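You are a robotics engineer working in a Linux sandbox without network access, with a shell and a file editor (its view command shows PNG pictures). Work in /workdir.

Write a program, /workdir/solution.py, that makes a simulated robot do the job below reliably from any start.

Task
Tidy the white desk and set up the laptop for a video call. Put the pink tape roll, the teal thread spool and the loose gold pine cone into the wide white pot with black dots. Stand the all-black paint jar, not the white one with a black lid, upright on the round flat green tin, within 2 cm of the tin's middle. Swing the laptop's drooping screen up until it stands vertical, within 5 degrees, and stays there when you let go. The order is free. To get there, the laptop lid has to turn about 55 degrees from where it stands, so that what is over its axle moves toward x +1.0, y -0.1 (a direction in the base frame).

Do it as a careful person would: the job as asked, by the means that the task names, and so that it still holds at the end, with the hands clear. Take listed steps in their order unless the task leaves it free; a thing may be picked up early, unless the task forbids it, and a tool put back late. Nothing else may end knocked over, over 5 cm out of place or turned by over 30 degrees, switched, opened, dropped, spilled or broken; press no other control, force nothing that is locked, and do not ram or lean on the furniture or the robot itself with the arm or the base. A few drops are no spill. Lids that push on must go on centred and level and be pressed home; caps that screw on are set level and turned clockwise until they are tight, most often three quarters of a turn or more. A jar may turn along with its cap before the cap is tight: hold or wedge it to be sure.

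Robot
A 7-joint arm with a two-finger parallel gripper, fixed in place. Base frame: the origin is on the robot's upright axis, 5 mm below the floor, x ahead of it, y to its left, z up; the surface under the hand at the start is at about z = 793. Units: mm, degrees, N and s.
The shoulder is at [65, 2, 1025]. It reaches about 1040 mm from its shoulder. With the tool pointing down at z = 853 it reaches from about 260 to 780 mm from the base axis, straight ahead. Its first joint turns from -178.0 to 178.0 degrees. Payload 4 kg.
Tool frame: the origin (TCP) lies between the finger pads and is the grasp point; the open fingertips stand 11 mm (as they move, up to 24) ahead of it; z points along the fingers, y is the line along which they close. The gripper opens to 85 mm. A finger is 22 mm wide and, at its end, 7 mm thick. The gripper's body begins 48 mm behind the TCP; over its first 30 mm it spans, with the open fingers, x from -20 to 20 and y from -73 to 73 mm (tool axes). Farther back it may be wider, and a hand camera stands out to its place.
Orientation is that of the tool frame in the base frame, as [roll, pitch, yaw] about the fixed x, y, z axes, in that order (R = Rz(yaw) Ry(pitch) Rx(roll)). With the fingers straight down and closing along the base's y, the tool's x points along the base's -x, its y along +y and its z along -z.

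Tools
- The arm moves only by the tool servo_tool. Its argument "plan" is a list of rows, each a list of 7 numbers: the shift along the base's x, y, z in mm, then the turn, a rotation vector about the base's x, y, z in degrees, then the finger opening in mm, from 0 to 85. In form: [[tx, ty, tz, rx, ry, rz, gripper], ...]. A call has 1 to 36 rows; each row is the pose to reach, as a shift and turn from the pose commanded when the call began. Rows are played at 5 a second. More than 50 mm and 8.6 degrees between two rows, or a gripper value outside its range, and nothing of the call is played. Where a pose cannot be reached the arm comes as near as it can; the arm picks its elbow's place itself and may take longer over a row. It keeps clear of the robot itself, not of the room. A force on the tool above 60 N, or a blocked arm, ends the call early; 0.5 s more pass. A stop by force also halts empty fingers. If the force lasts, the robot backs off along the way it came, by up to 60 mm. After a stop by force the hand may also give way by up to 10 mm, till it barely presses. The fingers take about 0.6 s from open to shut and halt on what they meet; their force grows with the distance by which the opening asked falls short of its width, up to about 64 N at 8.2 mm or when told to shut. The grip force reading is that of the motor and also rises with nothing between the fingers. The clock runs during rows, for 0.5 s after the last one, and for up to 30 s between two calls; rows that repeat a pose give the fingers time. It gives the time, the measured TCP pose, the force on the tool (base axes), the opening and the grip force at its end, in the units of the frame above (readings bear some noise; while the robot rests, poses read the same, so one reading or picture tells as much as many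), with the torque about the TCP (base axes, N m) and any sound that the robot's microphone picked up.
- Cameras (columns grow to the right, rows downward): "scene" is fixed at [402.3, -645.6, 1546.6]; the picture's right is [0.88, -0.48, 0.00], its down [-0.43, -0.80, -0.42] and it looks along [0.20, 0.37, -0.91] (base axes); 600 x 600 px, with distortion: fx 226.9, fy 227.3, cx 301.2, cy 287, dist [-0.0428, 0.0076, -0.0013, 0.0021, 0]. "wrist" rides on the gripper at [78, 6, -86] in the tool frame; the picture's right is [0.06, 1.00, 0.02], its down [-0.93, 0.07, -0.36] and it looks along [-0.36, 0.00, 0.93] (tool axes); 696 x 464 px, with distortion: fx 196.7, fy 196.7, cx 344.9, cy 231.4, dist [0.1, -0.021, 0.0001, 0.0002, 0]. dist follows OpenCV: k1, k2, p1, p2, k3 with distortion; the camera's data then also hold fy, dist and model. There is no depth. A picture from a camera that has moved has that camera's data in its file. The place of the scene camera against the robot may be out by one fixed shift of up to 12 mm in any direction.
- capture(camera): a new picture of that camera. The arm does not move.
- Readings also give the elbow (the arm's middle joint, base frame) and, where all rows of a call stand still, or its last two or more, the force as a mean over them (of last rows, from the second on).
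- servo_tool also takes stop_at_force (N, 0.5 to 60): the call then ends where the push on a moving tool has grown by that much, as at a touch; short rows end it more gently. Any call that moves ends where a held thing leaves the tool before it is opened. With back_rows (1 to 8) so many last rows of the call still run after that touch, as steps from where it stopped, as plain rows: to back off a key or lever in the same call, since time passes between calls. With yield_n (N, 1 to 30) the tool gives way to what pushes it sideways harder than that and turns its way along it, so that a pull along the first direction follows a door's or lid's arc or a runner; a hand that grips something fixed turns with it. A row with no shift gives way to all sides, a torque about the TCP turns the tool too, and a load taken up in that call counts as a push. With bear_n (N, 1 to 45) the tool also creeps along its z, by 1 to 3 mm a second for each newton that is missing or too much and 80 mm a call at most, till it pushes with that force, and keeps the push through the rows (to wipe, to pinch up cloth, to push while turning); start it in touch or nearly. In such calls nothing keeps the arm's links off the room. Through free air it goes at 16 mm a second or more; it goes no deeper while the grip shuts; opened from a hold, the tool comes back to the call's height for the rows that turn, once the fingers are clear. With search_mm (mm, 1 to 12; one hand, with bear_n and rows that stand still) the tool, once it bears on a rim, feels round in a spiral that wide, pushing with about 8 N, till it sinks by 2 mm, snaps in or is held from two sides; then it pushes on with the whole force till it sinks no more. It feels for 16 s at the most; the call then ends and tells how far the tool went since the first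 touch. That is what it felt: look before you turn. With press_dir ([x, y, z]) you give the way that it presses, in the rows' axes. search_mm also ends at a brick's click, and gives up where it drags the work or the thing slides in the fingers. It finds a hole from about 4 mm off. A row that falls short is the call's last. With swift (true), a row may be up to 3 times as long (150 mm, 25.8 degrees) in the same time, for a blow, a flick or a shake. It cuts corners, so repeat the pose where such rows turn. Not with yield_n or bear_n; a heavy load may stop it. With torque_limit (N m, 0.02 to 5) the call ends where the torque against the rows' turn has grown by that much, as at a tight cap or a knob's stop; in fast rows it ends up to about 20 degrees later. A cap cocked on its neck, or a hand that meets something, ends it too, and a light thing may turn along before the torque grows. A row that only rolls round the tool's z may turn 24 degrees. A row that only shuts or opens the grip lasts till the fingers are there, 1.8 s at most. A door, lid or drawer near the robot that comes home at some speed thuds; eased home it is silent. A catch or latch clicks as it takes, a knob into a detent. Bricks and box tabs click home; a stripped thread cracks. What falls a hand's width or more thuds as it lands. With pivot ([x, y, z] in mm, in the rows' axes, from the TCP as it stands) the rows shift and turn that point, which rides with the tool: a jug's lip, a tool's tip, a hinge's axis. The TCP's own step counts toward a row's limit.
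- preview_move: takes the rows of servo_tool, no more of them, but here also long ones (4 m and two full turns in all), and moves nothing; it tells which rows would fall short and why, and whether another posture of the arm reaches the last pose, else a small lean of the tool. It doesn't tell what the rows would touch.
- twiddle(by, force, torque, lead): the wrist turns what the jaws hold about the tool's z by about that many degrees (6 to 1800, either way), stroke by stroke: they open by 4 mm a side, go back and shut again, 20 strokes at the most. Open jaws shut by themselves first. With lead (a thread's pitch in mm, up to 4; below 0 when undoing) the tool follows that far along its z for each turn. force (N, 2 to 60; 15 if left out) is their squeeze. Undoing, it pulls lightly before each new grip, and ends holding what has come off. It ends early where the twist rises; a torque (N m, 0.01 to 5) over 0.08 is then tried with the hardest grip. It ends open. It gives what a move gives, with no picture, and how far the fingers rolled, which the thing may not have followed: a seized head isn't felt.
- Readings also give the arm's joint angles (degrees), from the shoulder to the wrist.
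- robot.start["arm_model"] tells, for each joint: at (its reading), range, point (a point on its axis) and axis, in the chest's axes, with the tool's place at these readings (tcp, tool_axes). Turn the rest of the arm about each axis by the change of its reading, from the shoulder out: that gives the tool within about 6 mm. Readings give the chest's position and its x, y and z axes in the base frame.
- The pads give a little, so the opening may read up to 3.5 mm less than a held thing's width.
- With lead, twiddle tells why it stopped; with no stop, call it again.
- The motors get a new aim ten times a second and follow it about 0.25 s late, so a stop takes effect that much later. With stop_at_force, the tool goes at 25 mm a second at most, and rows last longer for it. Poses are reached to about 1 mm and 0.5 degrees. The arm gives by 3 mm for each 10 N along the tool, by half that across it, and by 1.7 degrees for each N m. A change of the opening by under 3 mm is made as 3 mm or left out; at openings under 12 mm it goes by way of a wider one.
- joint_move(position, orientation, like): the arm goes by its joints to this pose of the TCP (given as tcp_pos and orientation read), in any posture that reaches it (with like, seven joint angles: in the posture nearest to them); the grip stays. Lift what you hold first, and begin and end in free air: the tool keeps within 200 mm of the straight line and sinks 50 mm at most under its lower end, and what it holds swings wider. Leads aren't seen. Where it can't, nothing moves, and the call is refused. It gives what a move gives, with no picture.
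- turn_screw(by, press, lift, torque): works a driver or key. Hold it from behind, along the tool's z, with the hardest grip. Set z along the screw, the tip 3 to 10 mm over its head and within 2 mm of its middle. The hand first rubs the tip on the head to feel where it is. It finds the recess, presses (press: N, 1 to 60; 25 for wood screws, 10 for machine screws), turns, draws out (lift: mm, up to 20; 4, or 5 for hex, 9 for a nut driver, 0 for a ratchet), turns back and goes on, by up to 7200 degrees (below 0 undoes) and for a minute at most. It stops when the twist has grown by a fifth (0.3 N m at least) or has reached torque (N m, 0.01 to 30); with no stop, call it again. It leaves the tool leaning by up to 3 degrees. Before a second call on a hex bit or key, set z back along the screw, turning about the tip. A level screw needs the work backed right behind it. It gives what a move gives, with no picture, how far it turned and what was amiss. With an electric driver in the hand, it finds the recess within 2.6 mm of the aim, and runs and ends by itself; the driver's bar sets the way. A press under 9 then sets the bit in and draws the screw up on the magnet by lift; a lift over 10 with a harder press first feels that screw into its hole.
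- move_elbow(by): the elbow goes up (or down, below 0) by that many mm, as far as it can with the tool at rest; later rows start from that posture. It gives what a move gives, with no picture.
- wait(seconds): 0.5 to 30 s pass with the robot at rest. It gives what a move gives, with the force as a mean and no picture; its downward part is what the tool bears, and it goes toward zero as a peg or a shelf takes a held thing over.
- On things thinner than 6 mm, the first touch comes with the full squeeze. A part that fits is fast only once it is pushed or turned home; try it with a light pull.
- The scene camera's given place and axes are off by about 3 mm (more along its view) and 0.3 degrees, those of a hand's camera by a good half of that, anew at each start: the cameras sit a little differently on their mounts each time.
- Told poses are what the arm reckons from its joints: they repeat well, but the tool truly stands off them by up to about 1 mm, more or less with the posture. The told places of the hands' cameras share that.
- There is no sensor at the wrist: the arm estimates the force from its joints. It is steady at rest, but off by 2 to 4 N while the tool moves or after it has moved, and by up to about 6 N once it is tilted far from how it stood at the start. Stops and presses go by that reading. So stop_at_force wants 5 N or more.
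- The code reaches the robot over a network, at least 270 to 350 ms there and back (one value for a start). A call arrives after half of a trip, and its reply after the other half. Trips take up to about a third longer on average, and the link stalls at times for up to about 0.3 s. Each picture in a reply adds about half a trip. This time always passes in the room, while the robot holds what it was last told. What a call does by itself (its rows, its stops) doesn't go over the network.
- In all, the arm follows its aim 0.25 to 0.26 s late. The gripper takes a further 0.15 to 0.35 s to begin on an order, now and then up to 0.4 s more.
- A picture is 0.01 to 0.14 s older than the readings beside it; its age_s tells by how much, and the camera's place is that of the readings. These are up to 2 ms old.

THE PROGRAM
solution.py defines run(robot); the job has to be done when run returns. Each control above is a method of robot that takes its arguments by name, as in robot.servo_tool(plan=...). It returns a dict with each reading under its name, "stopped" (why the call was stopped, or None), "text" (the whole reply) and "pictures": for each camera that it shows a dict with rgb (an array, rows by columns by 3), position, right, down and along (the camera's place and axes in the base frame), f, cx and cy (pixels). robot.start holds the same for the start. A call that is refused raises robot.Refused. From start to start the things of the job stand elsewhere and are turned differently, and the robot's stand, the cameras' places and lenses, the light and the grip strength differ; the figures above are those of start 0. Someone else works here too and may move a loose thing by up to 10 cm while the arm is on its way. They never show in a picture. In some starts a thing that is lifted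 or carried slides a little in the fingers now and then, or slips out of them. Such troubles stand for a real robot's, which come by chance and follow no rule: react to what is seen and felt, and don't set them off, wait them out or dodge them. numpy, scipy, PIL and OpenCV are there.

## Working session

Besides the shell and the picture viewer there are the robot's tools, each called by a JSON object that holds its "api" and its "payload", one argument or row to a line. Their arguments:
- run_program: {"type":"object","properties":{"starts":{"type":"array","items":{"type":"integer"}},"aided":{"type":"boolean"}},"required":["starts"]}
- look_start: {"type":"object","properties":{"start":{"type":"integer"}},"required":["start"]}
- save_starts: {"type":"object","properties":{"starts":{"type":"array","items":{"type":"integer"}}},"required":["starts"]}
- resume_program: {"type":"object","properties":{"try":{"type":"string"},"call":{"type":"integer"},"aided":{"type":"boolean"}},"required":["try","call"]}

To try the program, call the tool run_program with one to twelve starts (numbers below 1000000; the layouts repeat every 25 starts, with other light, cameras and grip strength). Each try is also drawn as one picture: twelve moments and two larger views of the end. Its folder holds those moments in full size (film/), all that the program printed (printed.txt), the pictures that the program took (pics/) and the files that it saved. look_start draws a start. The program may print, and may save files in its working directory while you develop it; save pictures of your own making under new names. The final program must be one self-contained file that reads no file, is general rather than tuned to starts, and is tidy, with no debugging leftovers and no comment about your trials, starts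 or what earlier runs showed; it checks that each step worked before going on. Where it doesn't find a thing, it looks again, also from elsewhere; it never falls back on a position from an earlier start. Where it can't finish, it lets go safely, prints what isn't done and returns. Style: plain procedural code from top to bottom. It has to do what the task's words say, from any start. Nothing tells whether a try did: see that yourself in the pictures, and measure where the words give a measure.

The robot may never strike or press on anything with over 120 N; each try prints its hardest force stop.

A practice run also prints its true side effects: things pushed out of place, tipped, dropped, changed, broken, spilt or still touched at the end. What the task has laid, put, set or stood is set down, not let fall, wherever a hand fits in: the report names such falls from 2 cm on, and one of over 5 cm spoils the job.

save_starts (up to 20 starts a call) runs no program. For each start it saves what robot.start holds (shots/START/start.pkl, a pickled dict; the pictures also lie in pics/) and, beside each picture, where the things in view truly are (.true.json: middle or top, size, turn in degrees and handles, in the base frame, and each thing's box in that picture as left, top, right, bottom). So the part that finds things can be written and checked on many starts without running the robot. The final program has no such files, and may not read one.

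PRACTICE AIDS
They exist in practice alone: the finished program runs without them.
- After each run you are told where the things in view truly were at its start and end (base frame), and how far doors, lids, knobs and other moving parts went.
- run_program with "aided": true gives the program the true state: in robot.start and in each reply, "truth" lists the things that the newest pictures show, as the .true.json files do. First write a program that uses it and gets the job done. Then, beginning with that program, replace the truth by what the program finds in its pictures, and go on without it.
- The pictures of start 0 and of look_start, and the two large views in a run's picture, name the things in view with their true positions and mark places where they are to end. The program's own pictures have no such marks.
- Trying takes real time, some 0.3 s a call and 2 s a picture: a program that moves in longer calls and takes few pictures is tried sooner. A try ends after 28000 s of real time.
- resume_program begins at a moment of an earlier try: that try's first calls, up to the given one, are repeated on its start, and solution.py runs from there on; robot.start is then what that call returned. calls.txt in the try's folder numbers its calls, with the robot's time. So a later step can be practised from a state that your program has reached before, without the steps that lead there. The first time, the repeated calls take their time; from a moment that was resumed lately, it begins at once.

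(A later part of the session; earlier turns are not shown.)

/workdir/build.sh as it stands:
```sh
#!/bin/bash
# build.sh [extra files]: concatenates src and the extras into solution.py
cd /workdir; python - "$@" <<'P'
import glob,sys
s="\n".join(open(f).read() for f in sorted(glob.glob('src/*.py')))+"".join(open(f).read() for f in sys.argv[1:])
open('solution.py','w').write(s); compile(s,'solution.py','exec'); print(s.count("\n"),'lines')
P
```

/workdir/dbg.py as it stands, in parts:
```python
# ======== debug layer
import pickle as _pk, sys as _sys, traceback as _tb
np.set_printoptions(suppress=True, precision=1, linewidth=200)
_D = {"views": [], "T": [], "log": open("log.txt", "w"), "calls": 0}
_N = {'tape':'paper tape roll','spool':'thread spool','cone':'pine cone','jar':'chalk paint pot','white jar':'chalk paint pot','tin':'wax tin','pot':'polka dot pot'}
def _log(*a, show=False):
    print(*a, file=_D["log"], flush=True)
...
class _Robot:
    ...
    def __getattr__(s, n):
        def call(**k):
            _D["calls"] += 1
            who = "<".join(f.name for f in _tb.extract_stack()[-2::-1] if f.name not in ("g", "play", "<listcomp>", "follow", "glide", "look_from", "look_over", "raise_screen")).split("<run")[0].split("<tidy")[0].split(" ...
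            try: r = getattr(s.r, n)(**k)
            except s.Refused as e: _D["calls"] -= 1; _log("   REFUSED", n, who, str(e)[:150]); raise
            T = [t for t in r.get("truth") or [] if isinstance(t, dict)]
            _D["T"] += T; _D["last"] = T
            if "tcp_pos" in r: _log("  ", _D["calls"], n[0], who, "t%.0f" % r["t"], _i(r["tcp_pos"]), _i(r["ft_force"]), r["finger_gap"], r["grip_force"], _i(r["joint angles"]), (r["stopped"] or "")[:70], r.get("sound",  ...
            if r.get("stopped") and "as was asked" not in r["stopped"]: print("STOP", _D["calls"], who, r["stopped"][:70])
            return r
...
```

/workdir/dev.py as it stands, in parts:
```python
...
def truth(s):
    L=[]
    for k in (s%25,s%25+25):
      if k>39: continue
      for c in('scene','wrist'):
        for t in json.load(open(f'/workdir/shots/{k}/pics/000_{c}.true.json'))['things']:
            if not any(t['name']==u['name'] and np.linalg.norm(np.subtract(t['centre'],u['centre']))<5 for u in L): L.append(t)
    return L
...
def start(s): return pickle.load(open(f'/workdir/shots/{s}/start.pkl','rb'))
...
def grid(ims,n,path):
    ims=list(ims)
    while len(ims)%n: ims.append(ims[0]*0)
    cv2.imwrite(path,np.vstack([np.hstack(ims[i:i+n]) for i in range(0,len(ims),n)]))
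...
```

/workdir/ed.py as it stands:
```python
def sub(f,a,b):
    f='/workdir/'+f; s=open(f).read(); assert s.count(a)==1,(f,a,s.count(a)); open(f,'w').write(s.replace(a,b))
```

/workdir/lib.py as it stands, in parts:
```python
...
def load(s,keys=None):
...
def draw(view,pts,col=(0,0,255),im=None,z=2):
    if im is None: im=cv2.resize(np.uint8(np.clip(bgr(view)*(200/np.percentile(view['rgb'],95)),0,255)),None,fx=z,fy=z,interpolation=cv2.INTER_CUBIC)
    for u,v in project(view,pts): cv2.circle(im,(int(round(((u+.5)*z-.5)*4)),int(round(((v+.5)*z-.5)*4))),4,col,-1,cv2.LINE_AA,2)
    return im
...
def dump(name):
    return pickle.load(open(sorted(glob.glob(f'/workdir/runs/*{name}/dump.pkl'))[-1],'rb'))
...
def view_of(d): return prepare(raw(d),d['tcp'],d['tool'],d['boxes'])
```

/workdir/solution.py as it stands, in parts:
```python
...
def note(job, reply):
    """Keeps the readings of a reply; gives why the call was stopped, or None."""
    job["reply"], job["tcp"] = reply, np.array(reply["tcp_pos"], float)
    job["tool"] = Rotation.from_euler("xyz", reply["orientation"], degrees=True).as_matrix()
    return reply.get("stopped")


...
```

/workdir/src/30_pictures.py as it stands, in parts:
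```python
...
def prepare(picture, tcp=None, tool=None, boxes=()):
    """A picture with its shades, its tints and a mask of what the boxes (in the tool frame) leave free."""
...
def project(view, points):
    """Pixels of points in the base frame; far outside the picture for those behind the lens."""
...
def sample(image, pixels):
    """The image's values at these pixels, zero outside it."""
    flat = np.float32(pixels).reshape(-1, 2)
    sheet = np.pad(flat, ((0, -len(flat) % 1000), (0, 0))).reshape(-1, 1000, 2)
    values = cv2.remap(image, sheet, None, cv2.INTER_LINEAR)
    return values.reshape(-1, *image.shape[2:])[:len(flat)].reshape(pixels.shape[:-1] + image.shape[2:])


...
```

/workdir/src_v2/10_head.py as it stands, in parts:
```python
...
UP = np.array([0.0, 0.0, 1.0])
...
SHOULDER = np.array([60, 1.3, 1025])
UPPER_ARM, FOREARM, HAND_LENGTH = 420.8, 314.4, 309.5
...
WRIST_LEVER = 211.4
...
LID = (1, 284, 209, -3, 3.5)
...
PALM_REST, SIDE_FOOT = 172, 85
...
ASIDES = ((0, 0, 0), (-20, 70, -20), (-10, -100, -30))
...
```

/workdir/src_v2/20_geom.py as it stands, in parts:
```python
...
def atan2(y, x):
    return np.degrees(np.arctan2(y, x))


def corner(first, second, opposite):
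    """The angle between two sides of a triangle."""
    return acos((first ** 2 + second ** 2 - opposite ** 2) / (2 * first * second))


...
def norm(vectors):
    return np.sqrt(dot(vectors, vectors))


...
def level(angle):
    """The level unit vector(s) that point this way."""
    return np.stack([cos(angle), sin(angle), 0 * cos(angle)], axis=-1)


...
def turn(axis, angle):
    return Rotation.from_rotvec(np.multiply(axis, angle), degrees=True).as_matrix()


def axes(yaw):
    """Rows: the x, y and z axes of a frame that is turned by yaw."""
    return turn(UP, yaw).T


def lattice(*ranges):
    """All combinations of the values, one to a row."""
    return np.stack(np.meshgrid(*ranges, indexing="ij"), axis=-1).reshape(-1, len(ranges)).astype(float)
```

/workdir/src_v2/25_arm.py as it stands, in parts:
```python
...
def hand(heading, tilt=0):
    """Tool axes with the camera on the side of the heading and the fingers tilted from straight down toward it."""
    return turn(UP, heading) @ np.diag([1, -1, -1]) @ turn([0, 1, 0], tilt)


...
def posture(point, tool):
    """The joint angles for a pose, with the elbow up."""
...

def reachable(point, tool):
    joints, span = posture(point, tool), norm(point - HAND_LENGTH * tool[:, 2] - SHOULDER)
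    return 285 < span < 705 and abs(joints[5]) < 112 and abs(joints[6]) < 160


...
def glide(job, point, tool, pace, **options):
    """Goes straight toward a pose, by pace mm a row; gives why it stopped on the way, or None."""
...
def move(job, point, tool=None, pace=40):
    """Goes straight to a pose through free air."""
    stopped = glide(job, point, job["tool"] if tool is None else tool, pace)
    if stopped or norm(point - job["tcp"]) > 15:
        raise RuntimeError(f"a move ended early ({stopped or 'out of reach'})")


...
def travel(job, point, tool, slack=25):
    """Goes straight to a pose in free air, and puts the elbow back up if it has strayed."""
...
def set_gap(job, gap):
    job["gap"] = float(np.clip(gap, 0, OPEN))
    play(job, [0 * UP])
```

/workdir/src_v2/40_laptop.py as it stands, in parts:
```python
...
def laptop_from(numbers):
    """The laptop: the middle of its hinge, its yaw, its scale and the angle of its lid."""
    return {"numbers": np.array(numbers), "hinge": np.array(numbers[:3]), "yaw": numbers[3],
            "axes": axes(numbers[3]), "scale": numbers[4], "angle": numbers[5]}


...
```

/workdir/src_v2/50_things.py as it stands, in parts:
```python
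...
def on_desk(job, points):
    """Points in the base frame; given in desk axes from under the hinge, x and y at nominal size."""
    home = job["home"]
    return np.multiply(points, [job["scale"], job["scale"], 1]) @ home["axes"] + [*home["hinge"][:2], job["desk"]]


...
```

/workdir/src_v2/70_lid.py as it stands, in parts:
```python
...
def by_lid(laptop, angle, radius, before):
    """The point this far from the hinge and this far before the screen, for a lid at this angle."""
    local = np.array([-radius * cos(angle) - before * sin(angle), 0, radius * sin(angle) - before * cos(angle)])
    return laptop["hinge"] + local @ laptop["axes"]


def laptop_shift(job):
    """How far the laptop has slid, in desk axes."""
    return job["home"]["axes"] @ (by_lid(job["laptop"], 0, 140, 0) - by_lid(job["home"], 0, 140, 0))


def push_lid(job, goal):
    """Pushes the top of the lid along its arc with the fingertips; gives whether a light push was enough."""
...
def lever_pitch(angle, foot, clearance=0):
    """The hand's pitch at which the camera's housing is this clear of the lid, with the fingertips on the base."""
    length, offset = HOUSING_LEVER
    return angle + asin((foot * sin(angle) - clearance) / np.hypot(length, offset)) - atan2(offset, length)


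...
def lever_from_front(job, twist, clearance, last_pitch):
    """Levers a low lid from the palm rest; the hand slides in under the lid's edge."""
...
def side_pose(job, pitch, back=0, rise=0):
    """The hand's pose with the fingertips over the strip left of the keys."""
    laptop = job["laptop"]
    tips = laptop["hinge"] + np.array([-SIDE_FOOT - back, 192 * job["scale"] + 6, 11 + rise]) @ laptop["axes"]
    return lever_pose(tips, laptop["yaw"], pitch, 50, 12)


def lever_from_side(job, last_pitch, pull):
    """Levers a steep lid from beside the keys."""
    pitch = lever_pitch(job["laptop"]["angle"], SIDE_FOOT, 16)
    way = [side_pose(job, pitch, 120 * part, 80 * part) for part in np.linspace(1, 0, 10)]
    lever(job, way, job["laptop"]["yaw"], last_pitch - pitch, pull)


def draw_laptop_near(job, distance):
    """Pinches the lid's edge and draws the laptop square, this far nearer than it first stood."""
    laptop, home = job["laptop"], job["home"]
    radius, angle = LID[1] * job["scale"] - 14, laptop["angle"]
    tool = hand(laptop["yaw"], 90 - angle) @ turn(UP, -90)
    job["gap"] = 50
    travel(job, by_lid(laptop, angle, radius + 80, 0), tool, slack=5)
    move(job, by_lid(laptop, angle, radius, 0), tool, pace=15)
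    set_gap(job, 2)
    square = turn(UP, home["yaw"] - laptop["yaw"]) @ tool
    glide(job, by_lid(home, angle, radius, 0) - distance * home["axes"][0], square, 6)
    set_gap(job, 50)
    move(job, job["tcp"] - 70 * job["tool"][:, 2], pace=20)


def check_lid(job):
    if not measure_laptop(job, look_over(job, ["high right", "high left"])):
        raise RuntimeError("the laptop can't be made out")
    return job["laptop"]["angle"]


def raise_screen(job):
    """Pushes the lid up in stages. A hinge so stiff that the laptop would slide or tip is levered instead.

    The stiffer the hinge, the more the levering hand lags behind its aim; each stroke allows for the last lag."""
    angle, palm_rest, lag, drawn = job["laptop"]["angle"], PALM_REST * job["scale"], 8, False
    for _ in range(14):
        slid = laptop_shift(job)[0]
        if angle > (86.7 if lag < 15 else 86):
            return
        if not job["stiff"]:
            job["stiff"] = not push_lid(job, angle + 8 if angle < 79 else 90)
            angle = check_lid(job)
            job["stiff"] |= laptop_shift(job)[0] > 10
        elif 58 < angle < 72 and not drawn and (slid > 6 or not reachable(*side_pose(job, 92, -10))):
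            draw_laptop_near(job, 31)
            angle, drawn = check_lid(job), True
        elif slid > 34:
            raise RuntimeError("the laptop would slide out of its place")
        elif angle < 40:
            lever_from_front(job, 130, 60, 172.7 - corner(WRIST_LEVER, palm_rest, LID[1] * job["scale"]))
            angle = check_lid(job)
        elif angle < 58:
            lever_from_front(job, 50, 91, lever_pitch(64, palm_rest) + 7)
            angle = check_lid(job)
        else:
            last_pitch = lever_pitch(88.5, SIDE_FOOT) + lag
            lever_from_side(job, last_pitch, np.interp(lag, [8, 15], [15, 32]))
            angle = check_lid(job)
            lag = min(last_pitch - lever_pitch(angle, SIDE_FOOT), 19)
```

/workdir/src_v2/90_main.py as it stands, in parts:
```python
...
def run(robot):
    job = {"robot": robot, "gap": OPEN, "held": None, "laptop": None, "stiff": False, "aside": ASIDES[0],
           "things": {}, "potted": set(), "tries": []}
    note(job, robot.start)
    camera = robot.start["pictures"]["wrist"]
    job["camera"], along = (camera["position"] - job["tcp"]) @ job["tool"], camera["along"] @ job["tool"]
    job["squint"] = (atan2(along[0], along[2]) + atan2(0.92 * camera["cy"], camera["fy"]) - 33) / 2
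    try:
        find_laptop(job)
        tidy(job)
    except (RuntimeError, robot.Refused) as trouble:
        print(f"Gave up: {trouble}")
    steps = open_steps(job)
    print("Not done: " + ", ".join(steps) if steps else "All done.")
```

```bash
cd /workdir && python - <<'E'
from ed import sub
sub('src/25_arm.py','''def reachable(point, tool):
    joints, span = posture(point, tool), norm(point - HAND_LENGTH * tool[:, 2] - SHOULDER)
    return 285 < span < 705 and''','''def reachable(point, tool, spare=30):
    joints, span = posture(point, tool), norm(point - HAND_LENGTH * tool[:, 2] - SHOULDER)
    return 255 + spare < span < UPPER_ARM + FOREARM - spare and''')
sub('src/70_lid.py','''    """Pinches the lid's edge and draws the laptop square, this far nearer than it first stood."""
    laptop, home = job["laptop"], job["home"]
    radius, angle = LID[1] * job["scale"] - 14, laptop["angle"]
    tool = hand(laptop["yaw"], 90 - angle) @ turn(UP, -90)
    job["gap"] = 50
    travel(job, by_lid(laptop, angle, radius + 80, 0), tool, slack=5)
    move(job, by_lid(laptop, angle, radius, 0), tool, pace=15)
    set_gap(job, 2)
    square = turn(UP, home["yaw"] - laptop["yaw"]) @ tool
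    glide(job, by_lid(home, angle, radius, 0) - distance * home["axes"][0], square, 6)
    set_gap(job, 50)
''','''    """Pinches the lid's edge and draws the laptop square, this far nearer than it first stood.

    A lid too steep to reach along is only hooked; then either the laptop comes or the lid sinks into reach."""
    laptop, home = job["laptop"], job["home"]
    radius, angle = LID[1] * job["scale"] - 14, laptop["angle"]
    above = by_lid(laptop, angle, radius + 70, 0)
    for slant in range(0, 31, 3):
        tool = hand(laptop["yaw"], 90 - angle + slant) @ turn(UP, -90)
        if reachable(above, tool, spare=6):
            break
    job["gap"] = 50 + slant
    travel(job, above, tool, slack=5)
    move(job, by_lid(laptop, angle, radius, 0), tool, pace=15)
    set_gap(job, 2 + 1.5 * slant)
    square = turn(UP, home["yaw"] - laptop["yaw"]) @ tool
    glide(job, by_lid(home, angle, radius, 0) - distance * home["axes"][0], square, 6)
    set_gap(job, 50 + slant)
''')
s=open('src/70_lid.py').read(); i=s.index('def raise_screen')
s=s[:i]+'''def next_stroke(job):
    """Light pushes, until the hinge resists or the laptop creeps; from then on levering, with the laptop near."""
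    angle, slid, strokes = job["laptop"]["angle"], laptop_shift(job)[0], job["strokes"]
    if set(strokes) <= {"push"} and slid < 3.5:
        return "push"
    too_far = slid > 6 or (slid > -18 and not reachable(*side_pose(job, 92, -10)))
    if too_far and angle > 55 and "side" not in strokes and strokes.count("draw") < 3:
        return "draw"
    if slid > 34:
        raise RuntimeError("the laptop would slide out of its place")
    return "front" if angle < 58 else "side"


def raise_screen(job):
    """Raises the lid stroke by stroke, and measures it after each.

    The stiffer the hinge, the more the levering hand lags behind its aim; each stroke allows for the last lag."""
    angle, palm_rest, lag = job["laptop"]["angle"], PALM_REST * job["scale"], 8
    while angle < (86.7 if lag < 15 else 86):
        if len(job["strokes"]) >= 24:
            raise RuntimeError("the lid doesn't come up")
        stroke, last_pitch = next_stroke(job), lever_pitch(88.5, SIDE_FOOT) + lag
        job["strokes"].append(stroke)
        if stroke == "push":
            if not push_lid(job, angle + 8 if angle < 79 else 90):
                job["strokes"][-1] = "stopped push"
        elif stroke == "draw":
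            draw_laptop_near(job, 31)
        elif stroke == "side":
            lever_from_side(job, last_pitch, np.interp(lag, [8, 15], [15, 32]))
        elif angle < 40:
            lever_from_front(job, 130, 60, 172.7 - corner(WRIST_LEVER, palm_rest, LID[1] * job["scale"]))
        else:
            lever_from_front(job, 50, 91, lever_pitch(64, palm_rest) + 7)
        angle = check_lid(job)
        if stroke == "side":
            lag = min(last_pitch - lever_pitch(angle, SIDE_FOOT), 19)
'''
open('src/70_lid.py','w').write(s)
sub('src/90_main.py','''"laptop": None, "stiff": False, "aside": ASIDES[0],
           "things": {}, "potted": set(), "tries": []}''','''"laptop": None, "aside": ASIDES[0],
           "things": {}, "potted": set(), "tries": [], "strokes": []}''')
sub('dbg.py','''"as was asked" not in r["stopped"]:''','''"as was asked" not in r["stopped"] and not (who.startswith("lever") and r["stopped"].endswith("blocked")):''')
E
cat exh.py x4.py | head -60; grep -h blocked runs/051*/log.txt | cut -c1-200 | head -4; grep -n "^6[2-6]\b" runs/051_start305/calls.txt | cut -c1-100
cat > t34.py <<'E'
from lib import *
for s in range(25):
    L=[t for t in dev.truth(s) if t['name']=='laptop lid'][0]; yaw=atan2(-L["axis"][0],L["axis"][1]); h=np.array(L['pivot'],float); sc=norm(h-L['centre'])/142.5
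    lap=laptop_from([*h,yaw,sc,35]); o=[]
    for angle in (55,60,64,68,75,83):
        above=by_lid(lap,angle,284*sc-14+70,0)
        for slant in range(0,31,3):
            tool=hand(yaw,90-angle+slant)@turn(UP,-90)
            if reachable(above,tool,6): break
        o.append(slant)
    print(s,o,end='; ')
E
python t34.py
```

```text
# ======== experiment harness
np.set_printoptions(suppress=True, precision=1, linewidth=200)
def truth_laptop(job):
    T={t["name"]:t for t in job["robot"].capture(camera="scene")["truth"] if isinstance(t,dict)}
    if "laptop lid" not in T: T={t["name"]:t for t in job["robot"].capture(camera="wrist")["truth"] if isinstance(t,dict)}
    L=T["laptop lid"]; job["T"]=T
    return laptop_from([*L["pivot"],atan2(-L["axis"][0],L["axis"][1]),job["scale"],L["now"]])
def show(job,tag=""):
    l=truth_laptop(job); r=job["reply"]; z=l["axes"]@job["tool"][:,2]; L=job["T"]["laptop lid"]; c=l["axes"]@(np.array(L["centre"])-L["pivot"])
    tips=job["tcp"]+fingertips(r["finger_gap"])*job["tool"][:,2]
    print(tag,"lid %.1f tip %.1f"%(l["angle"],atan2(c[2],-c[0])-l["angle"]),"hinge",(l["hinge"]-job["home"]["hinge"]).astype(int),"yaw %.1f"%(l["yaw"]-job["home"]["yaw"]),"pitch %.1f"%atan2(-z[2],z[0]),"tips",(l["axes"]@(tips-l["hinge"])).round().astype(int),"F",(l["axes"]@r["ft_force"]).round().astype(int),"M",l["axes"]@r["torque"],r["finger_gap"],(r["stopped"] or "")[11:60])
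    return l
def begin(robot,home,scale,camera):
    job={"robot":robot,"gap":robot.start["finger_gap"],"held":None,"stiff":True,"aside":ASIDES[0],"things":{},"potted":set(),"tries":[],"camera":np.array(camera),"squint":-7}
    job["gap"]=min(job["gap"],85)
    note(job,robot.start); take_as_home(job,laptop_from([*home,scale,35])); job["laptop"]=truth_laptop(job)
    return job

def stroke(job,foot=90,pull=30,cmd=92,lean=12,twist=50,y=198,back=22,ramp_=8,bear=45,n=18):
    laptop=job["laptop"]=truth_laptop(job); d=laptop["yaw"]
    tips = laptop["hinge"] + np.array([-foot, y, 9]) @ laptop["axes"]
    pitch = lever_pitch(laptop["angle"], foot, 14); last=lever_pitch(cmd,foot+pull)
    way = [lever_pose(tips + part * (80 * UP - 120 * laptop["axes"][0]), d, pitch, twist, lean) for part in np.linspace(1, 0, 10)]
    P,R=lever_pose(tips-pull*level(d)-19*UP,d,last,twist,lean); print("span %.0f"%norm(P-HAND_LENGTH*R[:,2]-SHOULDER))
    job["gap"]=0; travel(job,*way[0],slack=5); follow(job,way[1:])
    press={"bear_n":44,"press_dir":[0,0,-1]}
    play(job,[0*UP]*6,**dict(press,bear_n=15))
    play(job,[0*UP]*6,**press); show(job,"pressed")
    press={"bear_n":bear,"press_dir":(-UP*cos(back)-level(d)*sin(back)).tolist()}
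    rows=np.arange(1,n+1)[:,None]
    st=play(job,-level(d)*np.interp(rows,[0,ramp_],[0,pull]),level(d+90)*np.interp(rows,[0,n],[0,last-pitch]),pivot=(fingertips(0)*job["tool"][:,2]).tolist(),**press)
    if not st:
        show(job,"loaded"); play(job,0*rows[:8]*UP,-level(d+90)*rows[:8]*1.5,pivot=(fingertips(0)*job["tool"][:,2]).tolist(),**press)
    show(job,"cmd %.0f"%last); print(np.round(job["reply"]["joint angles"]), job["reply"].get("sound"), job["reply"]["stopped"])
    play(job,rows[:6]*(7*UP-3*level(d))); move(job,job["tcp"]+60*UP-70*level(d),pace=20)
    return show(job,"after")
def run(robot):
    job=begin(robot,[822,-195,900,-4.7],1.0,[75.2,.6,-86.3])
    if DRAW: draw_laptop_near(job,*DRAW); show(job,"drawn"); look_over(job,["high left"])
    for p in PARAMS:
        if stroke(job,**p)["angle"]>88: break
   78 s lever<lever_from_side t286 [637, -27, 835] [-2, 1, 1] 0.0 27.7 [6, 48, 28, 80, -39, 60, 78] stopped in row 30: the arm was blocked (hand on something outside); th 
   93 s lever<lever_from_side t338 [633, -25, 835] [-2, 0, 2] 0.0 28.6 [-8, 47, 1, 76, -14, 58, 59] stopped in row 30: the arm was blocked (hand on something outside); th 
   32 s lever<lever_from_front t91 [656, -82, 922] [-1, 0, -1] 0.0 37.5 [-13, 30, -6, 97, 4, 26, 127] stopped in row 30: the arm was blocked (hand on something outside); th 
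   47 s lever<lever_from_front t136 [666, -82, 920] [0, -1, 3] 0.0 37.7 [-8, 45, -1, 62, 1, 70, 51] stopped in row 30: the arm was blocked (hand on something outside); th 
62:62 180.6 s capture
63:63 184.5 s servo_tool
64:64 188.4 s joint_move
65:65 188.8 s capture
66:66 195.3 s servo_tool
0 [0, 0, 0, 0, 6, 24]; 1 [0, 0, 0, 0, 0, 3]; 2 [0, 0, 0, 0, 0, 18]; 3 [0, 0, 0, 0, 6, 21]; 4 [0, 0, 0, 0, 15, 30]; 5 [0, 0, 0, 6, 21, 30]; 6 [0, 0, 0, 0, 6, 21]; 7 [0, 0, 0, 0, 3, 18]; 8 [0, 0, 0, 0, 12, 30]; 9 [0, 0, 0, 0, 12, 30]; 10 [0, 0, 0, 0, 0, 3]; 11 [0, 0, 0, 0, 0, 12]; 12 [0, 0, 0, 0, 0, 18]; 13 [0, 0, 0, 0, 9, 24]; 14 [0, 0, 0, 0, 12, 27]; 15 [0, 0, 0, 0, 0, 18]; 16 [0, 0, 0, 0, 9, 27]; 17 [0, 0, 0, 0, 12, 27]; 18 [0, 0, 0, 0, 6, 24]; 19 [0, 0, 0, 0, 3, 21]; 20 [0, 0, 0, 0, 0, 0]; 21 [0, 0, 0, 0, 6, 24]; 22 [0, 0, 0, 0, 6, 21]; 23 [0, 0, 0, 0, 0, 9]; 24 [0, 0, 0, 0, 3, 18]; 
```

```bash
cd /workdir && python - <<'E'
from ed import sub
sub('dbg.py','r["stopped"].endswith("blocked")','"blocked (hand on" in r["stopped"]')
E
cat > res.py <<'E'
# res.py run call "code": builds a solution.py that restores the job at that call and runs the code
from lib import *
import sys,os
D=dump(sys.argv[1]); call=int(sys.argv[2]); J=[d for d in D if d['call']<=call][-1]['job']; J.setdefault('strokes',[])
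open('xr.py','w').write(f'''
import pickle
def run(robot):
    job=pickle.loads({pickle.dumps(J)!r}); job["robot"]=robot; note(job,robot.start)
    '''+sys.argv[3].replace('\n','\n    ')+'\n')
os.system('./build.sh xr.py dbg.py')
E
python res.py 051_start305 65 'check_lid(job); raise_screen(job)'
```

```text
1215 lines
```

{"api": "resume_program", "payload": {
  "try": "051_start305",
  "call": 64
}}

```text
start 305: the program ran to its end; ended at 309 s after 45 calls; force stops 0; side effects: none; picture: runs/053_start305/film.png
truly, at the start (base frame, mm): paper tape roll middle [620.0, 110.0, 814.0], turned 5.0 degrees; polka dot pot middle [587.0, -611.0, 873.0], turned 164.0 degrees; thread spool middle [440.0, 202.0, 836.0], turned 146.0 degrees; pine cone middle [519.0, 187.0, 841.0], turned 34.0 degrees; chalk paint pot middle [430.0, 281.0, 846.0], turned 97.0 degrees; wax tin middle [597.0, 316.0, 831.0], turned -69.0 degrees; laptop lid middle [733.0, -153.0, 992.0], turned to 35.0 degrees (shut 0.0, open 125.0); note slip middle [482.0, -28.0, 807.0], its own corners [[435.0, 36.0, 807.0], [444.0, -98.0, 807.0], [529.0, -92.0, 807.0], [520.0, 41.0, 807.0]], 100% lying open; note slip middle [492.0, -178.0, 807.0], its own corners [[441.0, -117.0, 807.0], [459.0, -250.0, 807.0], [544.0, -238.0, 807.0], [525.0, -106.0, 807.0]], 100% lying open
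truly, at the end (base frame, mm): paper tape roll middle [620.0, 110.0, 814.0], turned 5.0 degrees; polka dot pot middle [587.0, -611.0, 873.0], turned 164.0 degrees; thread spool middle [440.0, 202.0, 836.0], turned 146.0 degrees; pine cone middle [519.0, 187.0, 841.0], turned 34.0 degrees; chalk paint pot middle [430.0, 281.0, 846.0], turned 97.0 degrees; wax tin middle [597.0, 316.0, 831.0], turned -69.0 degrees; laptop lid middle [827.0, -149.0, 1054.0], turned to 92.9 degrees (shut 0.0, open 125.0)
truly, parts that move: laptop lid turns from 0 (shut) to 125 (open) degrees: 35 at the start, 35 to 92.9 on the way, 92.9 at the end; laptop power key slides from 0 (shut) to 3 (open) mm: -0 at the start, -0 to -0 on the way, -0 at the end; arm lamp switch turns from -9 (shut) to 9 (open) degrees: -9 at the start, -9 to -9 on the way, -9 at the end
D 61.7 [30,-2];D 61.3 [-27,0];S 92.5 [-32,-2] ['screen']
```

```bash
cd /workdir && python - <<'E'
from ed import sub
sub('src/70_lid.py','''            if not push_lid(job, angle + 8 if angle < 79 else 90):
                job["strokes"][-1] = "stopped push"
''','''            if push_lid(job, angle + 8 if angle < 79 else 90):
                lag = max(lag - 1, 5)
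            else:
                job["strokes"][-1] = "stopped push"
''')
E
grep -h -B4 -A3 "forearm" runs/051_start260/log.txt | cut -c1-190; grep -h -o "blocked ([a-z ]*)" runs/*/log.txt | sort | uniq -c; ls runs/051_start260/film; python - <<'E'
from lib import *
T=dev.truth(10); L=[t for t in T if t['name']=='laptop lid'][0]; yaw=atan2(-L["axis"][0],L["axis"][1]); h=np.array(L['pivot'],float); A=axes(yaw); print(h,yaw)
for t in T:
    p=A@(np.array(t['centre'])-h)
    if p[2]>60: print(t['name'],p.round(),t.get('size'))
E
```

```text
   60 j take_posture<travel<lever<lever_from_side t213 [545, -41, 890] [2, 1, 1] 0.0 55.9 [-15, 22, -1, 126, 88, -13, -35]  
   61 s lever<lever_from_side t215 [663, -62, 810] [0, 2, 1] 0.0 55.6 [-13, 42, 0, 107, 88, -14, -35]  
   62 s lever<lever_from_side t217 [664, -62, 802] [-3, 2, 14] 0.0 56.0 [-12, 43, 1, 107, 79, -15, -26]  
   63 s lever<lever_from_side t219 [671, -62, 802] [-7, 3, 44] 0.0 55.7 [-10, 44, 4, 108, 69, -18, -18]  
   64 s lever<lever_from_side t227 [677, -65, 802] [-1, 2, 3] 0.0 55.9 [2, 59, 33, 64, 138, -70, -106] stopped in row 30: the arm was blocked (forearm on something outside); 
   65 s lever<lever_from_side t229 [670, -64, 802] [1, 2, 46] 0.0 55.6 [4, 49, 28, 88, 128, -44, -87]  
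   66 s lever<lever_from_side t231 [658, -61, 809] [-1, 0, 0] 0.0 56.2 [5, 48, 30, 87, 130, -47, -90]  
   67 s move<lever<lever_from_side t233 [589, -49, 869] [0, 0, 0] 0.0 56.2 [9, 36, 33, 100, 134, -47, -89]  
      1 blocked (forearm on something outside)
     23 blocked (hand on something outside)
00_0s.png
01_35s.png
02_61s.png
03_83s.png
04_127s.png
05_164s.png
06_213s.png
07_282s.png
08_359s.png
09_431s.png
10_534s.png
11_655s.png
[ 728. -251.  780.] -10.407711312490056
laptop lid [-104.    0.   72.] None
acrylic paint bottle [ 58. 154. 398.] [31.0, 31.0, 96.0]
chalk paint pot [ 62. 228. 385.] [58.0, 58.0, 70.0]
acrylic paint bottle [ 57. 114. 398.] [31.0, 31.0, 96.0]
acrylic paint bottle [ 65.  75. 398.] [31.0, 31.0, 96.0]
bead jar [ 64. 322. 389.] [91.0, 91.0, 77.0]
acrylic paint bottle [ 64.  29. 398.] [31.0, 31.0, 96.0]
```

```bash
cd /workdir && cat > t35.py <<'E'
from lib import *
D=dump('051_start260'); J=D[10]['job']; ims=[]
for k in (0,2,5,4):
    v=view_of(D[k]); c=on_desk(J,[-115,245,480*J['scale']])
    P=np.vstack([c+r*level(np.arange(0,360,15))+UP*z for r,z in((0,0),(70,-30))])
    im=draw(v,P); u,w=(project(v,c[None])[0]*2).astype(int); print(k,u,w,v['eye'])
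    im=cv2.copyMakeBorder(im,300,300,300,300,0); u=np.clip(u,0,im.shape[1]-600); w=np.clip(w,0,im.shape[0]-600); ims.append(im[w+80:w+520,u+30:u+570])
grid(ims,2,'v/a.png')
import json
N=set()
for s in range(25):
    for t in dev.truth(s):
        if 'lamp' in t['name'] and t['name'] not in N: N.add(t['name']); print(s,t)
E
python t35.py
```

```text
0 456 270 [  57.5 -496.4 1289.8]
2 686 101 [ 379.8    2.1 1399.7]
5 756 14 [ 424.9   74.7 1294.7]
4 -1998 -1998 [ 355.3 -298.9 1294.8]
```

View /workdir/v/a.png

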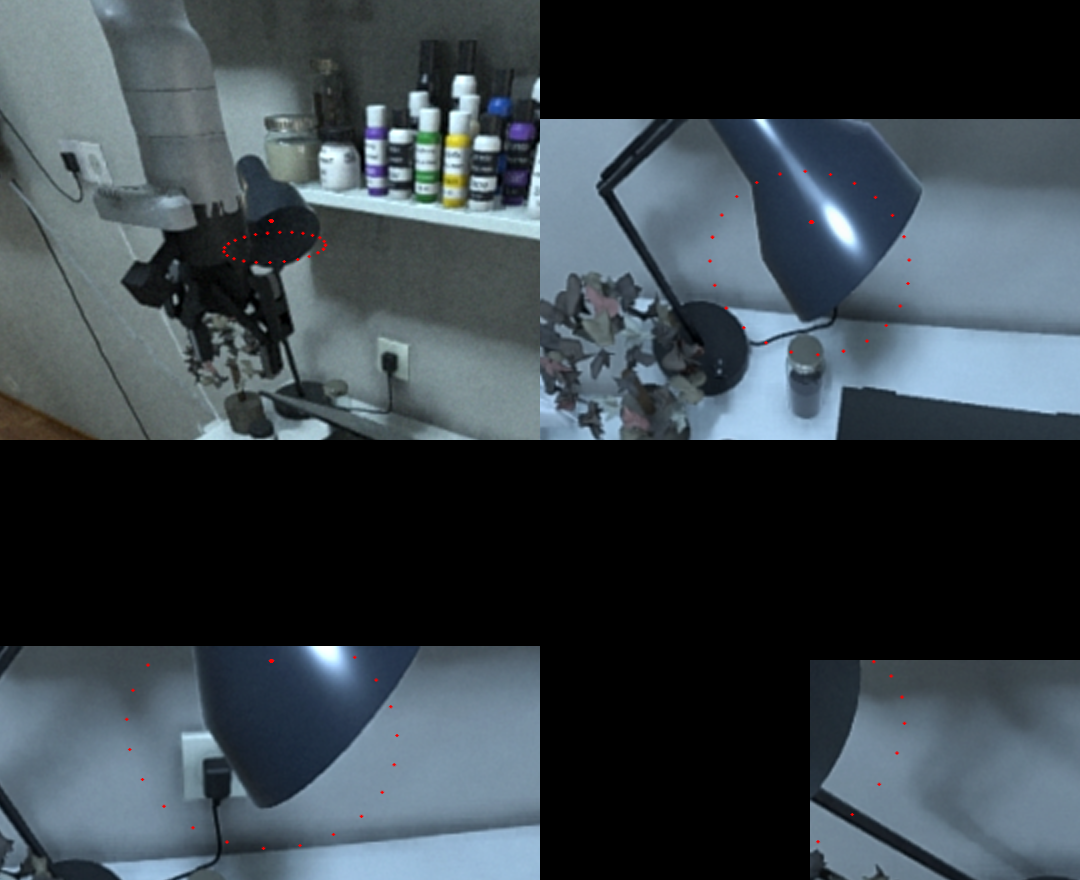

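```bash
cd /workdir && cat > t36.py <<'E'
from lib import *
import os
G=lattice(range(-260,20,6),range(100,400,6),range(360,640,6)); hit=np.zeros(len(G)); n=np.zeros(len(G))
def add(v,o,A,sc):
    global hit,n
    px=project(v,o+sc*G@A); f=sample(v['free'],px)>.5; n+=f; hit+=f&(sample(v['shade'],px)<.42)
for s in sorted(map(int,os.listdir('shots'))):
    if s>=25: continue
    T=dev.truth(s); L=[t for t in T if t['name']=='laptop lid'][0]; h=np.array(L['pivot'],float); sc=norm(h-L['centre'])/142.5; A=axes(atan2(-L["axis"][0],L["axis"][1]))
    add(prepare(dev.start(s)['pictures']['scene']),h-98*sc*UP,A,sc)
for f in sorted(glob.glob('runs/0[35][01]*/dump.pkl')):
    D=pickle.load(open(f,'rb'))
    if len(D)<12: continue
    J=D[10]['job']
    for k in (2,5): add(view_of(D[k]),on_desk(J,[0,0,0]),J['home']['axes'],J['scale'])
r=hit/np.maximum(n,1); print(r.max())
for th in(.9,.8,.7):
    P=G[(r>th)&(n>15)]; print(th,len(P),P.min(0),P.max(0))
P=G[(r>.8)&(n>15)]; np.save('lamp.npy',P)
for z in range(396,600,18):
    Q=P[P[:,2]==z]
    if len(Q): print(z,Q.min(0)[:2],Q.max(0)[:2],Q[np.argmin(Q[:,1])])
E
python t36.py
```

```text
1.0
0.9 3039 [-260.  100.  360.] [ 16. 394. 636.]
0.8 6211 [-260.  100.  360.] [ 16. 394. 636.]
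0.7 10320 [-260.  100.  360.] [ 16. 394. 636.]
396 [-260.  160.] [-248.  184.] [-248.  160.  396.]
414 [-260.  184.] [ 16. 394.] [-260.  184.  414.]
432 [-152.  118.] [ 16. 394.] [ 10. 118. 432.]
450 [-170.  106.] [ 16. 394.] [  4. 106. 450.]
468 [-176.  100.] [ 16. 394.] [ 16. 100. 468.]
486 [-176.  142.] [-14. 394.] [-116.  142.  486.]
504 [-164.  148.] [-68. 304.] [-74. 148. 504.]
522 [-146.  196.] [-68. 316.] [-116.  196.  522.]
540 [-104.  268.] [-86. 292.] [-104.  268.  540.]
576 [ 16. 256.] [ 16. 256.] [ 16. 256. 576.]
594 [ -2. 184.] [ 16. 196.] [ 10. 184. 594.]
```

```bash
cd /workdir && cat > t37.py <<'E'
from lib import *
P=np.load('lamp.npy'); P=P[(P[:,0]>-190)&(P[:,0]<-50)&(P[:,2]>410)]
for z in range(420,530,12):
    Q=P[P[:,2]==z]
    if len(Q): print(z,[int(Q[abs(Q[:,0]-x)<7][:,1].min()) if (abs(Q[:,0]-x)<7).any() else None for x in(-176,-152,-128,-104,-80,-56)])
import re
def fk(q):
    R=turn(UP,q[0])@turn([0,1,0],q[1]); E=SHOULDER+UPPER_ARM*R[:,2]; R=R@turn(UP,-q[2])@turn([0,1,0],q[3]); W=E+FOREARM*R[:,2]; R5=R@turn(UP,-q[4]); R=R5@turn([0,1,0],q[5]); return E,W,R5[:,1],W+HAND_LENGTH*R[:,2]
for f in sorted(glob.glob('runs/05*/log.txt')):
    D=pickle.load(open(f.replace('log.txt','dump.pkl'),'rb')); J=D[-1]['job']; L=on_desk(J,P*[1,1,J['scale']])
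    for l in open(f):
        if 'lever_from_side' in l and 'blocked' in l:
            a=[eval(x) for x in re.findall(r'\[[-0-9, ]+\]',l)]; E,W,ax,T=fk(a[2]); t=np.linspace(0,1,30)[:,None]
            d=lambda Q:norm(Q[:,None]-L).min()
            print(f[5:17],'%.2f'%J['scale'],'fkerr %.0f'%norm(T-a[0]),'fore %.0f hand %.0f j6 %.0f'%(d(E+t*(W-E)),d(W+t*(T-W)),d(W+(t-.5)*50*ax)),(J['home']['axes']@(W-J['home']['hinge'])).round(),a[2])
E
python t37.py
```

```text
420 [None, None, 232, 220, 226, None]
432 [None, 238, 214, 202, 208, 208]
444 [None, 226, 202, 190, 196, 208]
456 [238, 214, 190, 172, 172, 196]
468 [226, 202, 154, 154, 166, 202]
480 [214, 172, 142, 136, 166, 196]
492 [202, 172, 142, 148, 166, 172]
504 [None, 178, 166, 166, 148, None]
516 [None, 196, 184, 184, 232, None]
528 [None, None, 220, 232, 262, None]
051_start251 0.91 fkerr 5 fore 26 hand 26 j6 7 [-131.  112.  329.] [6, 48, 28, 80, -39, 60, 78]
051_start251 0.91 fkerr 2 fore 15 hand 16 j6 3 [-115.  118.  330.] [-8, 47, 1, 76, -14, 58, 59]
051_start254 1.01 fkerr 7 fore 50 hand 50 j6 35 [-146.  131.  329.] [-1, 50, 10, 53, -21, 75, 58]
051_start254 1.01 fkerr 4 fore 120 hand 120 j6 104 [-231.  127.  307.] [-2, 39, 6, 79, -24, 44, 68]
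051_start254 1.01 fkerr 5 fore 114 hand 114 j6 102 [-234.  134.  316.] [-7, 38, -4, 79, -13, 45, 58]
051_start254 1.01 fkerr 7 fore 109 hand 109 j6 96 [-221.  128.  311.] [-7, 40, -3, 76, -13, 48, 59]
051_start254 1.01 fkerr 7 fore 101 hand 101 j6 90 [-218.  138.  316.] [-6, 40, -3, 75, -13, 50, 58]
051_start254 1.01 fkerr 6 fore 101 hand 101 j6 89 [-213.  132.  311.] [-6, 41, -2, 74, -14, 51, 58]
051_start260 0.88 fkerr 8 fore 11 hand 22 j6 15 [-80. 103. 329.] [2, 59, 33, 64, 138, -70, -106]
051_start271 0.99 fkerr 3 fore 31 hand 52 j6 34 [-69. 132. 321.] [-2, 58, 15, 44, -23, 84, 62]
051_start271 0.99 fkerr 4 fore 62 hand 62 j6 47 [-164.  130.  316.] [-2, 44, 11, 74, -26, 53, 74]
053_start305 1.02 fkerr 6 fore 60 hand 60 j6 41 [-101.  138.  317.] [1, 64, 12, 23, -22, 97, 53]
053_start305 1.02 fkerr 11 fore 89 hand 89 j6 75 [-203.  134.  322.] [3, 44, 10, 64, -23, 60, 65]
```

```bash
cd /workdir && cat > t38.py <<'E'
from lib import *
ims=[]
for n in ('051_start260','051_start251','029_start270','051_start271','051_start305','030_start253','030_start252','030_start274'):
    D=dump(n); J=D[10]['job']; v=view_of(D[2]); sc=J['scale']
    Y,Z=np.meshgrid(np.arange(380,60,-1.),np.arange(600,360,-1.)); P=on_desk(J,np.dstack([0*Y-115,Y,Z*sc]))
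    im=np.uint8(np.clip(sample(v['colour'],project(v,P))[...,::-1]*230,0,255)).copy()
    for y in(100,150,200): cv2.line(im,(380-y,0),(380-y,240),(0,0,255),1)
    for z in(450,500): cv2.line(im,(0,600-z),(320,600-z),(0,200,0),1)
    cv2.putText(im,n[-3:]+' %.2f '%sc+str((J['home']['axes']@(v['eye']-on_desk(J,[0,0,0]))/sc).astype(int)),(3,232),0,.5,(0,255,255),1); ims.append(im)
grid(ims,4,'v/a.png')
E
python t38.py
```

```text
(no output)
```

View /workdir/v/a.png

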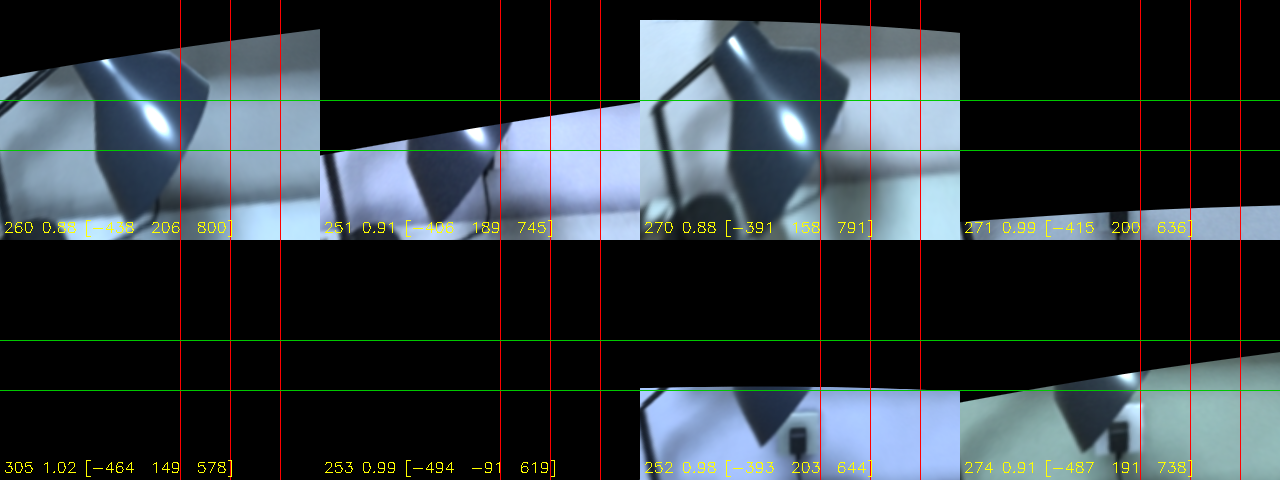

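```bash
cd /workdir && python - <<'E'
from ed import sub
sub('src/70_lid.py','''    """The hand's pose with the fingertips over the strip left of the keys."""''','''    """The hand's pose with the fingertips over the strip left of the keys and the wrist leaning away from the lamp."""''')
sub('src/70_lid.py','''pitch, 50, 12)''','''pitch, 50, np.interp(job["scale"], [0.88, 0.99], [18, 12]))''')
E
./build.sh dbg.py
```

```text
1212 lines
```

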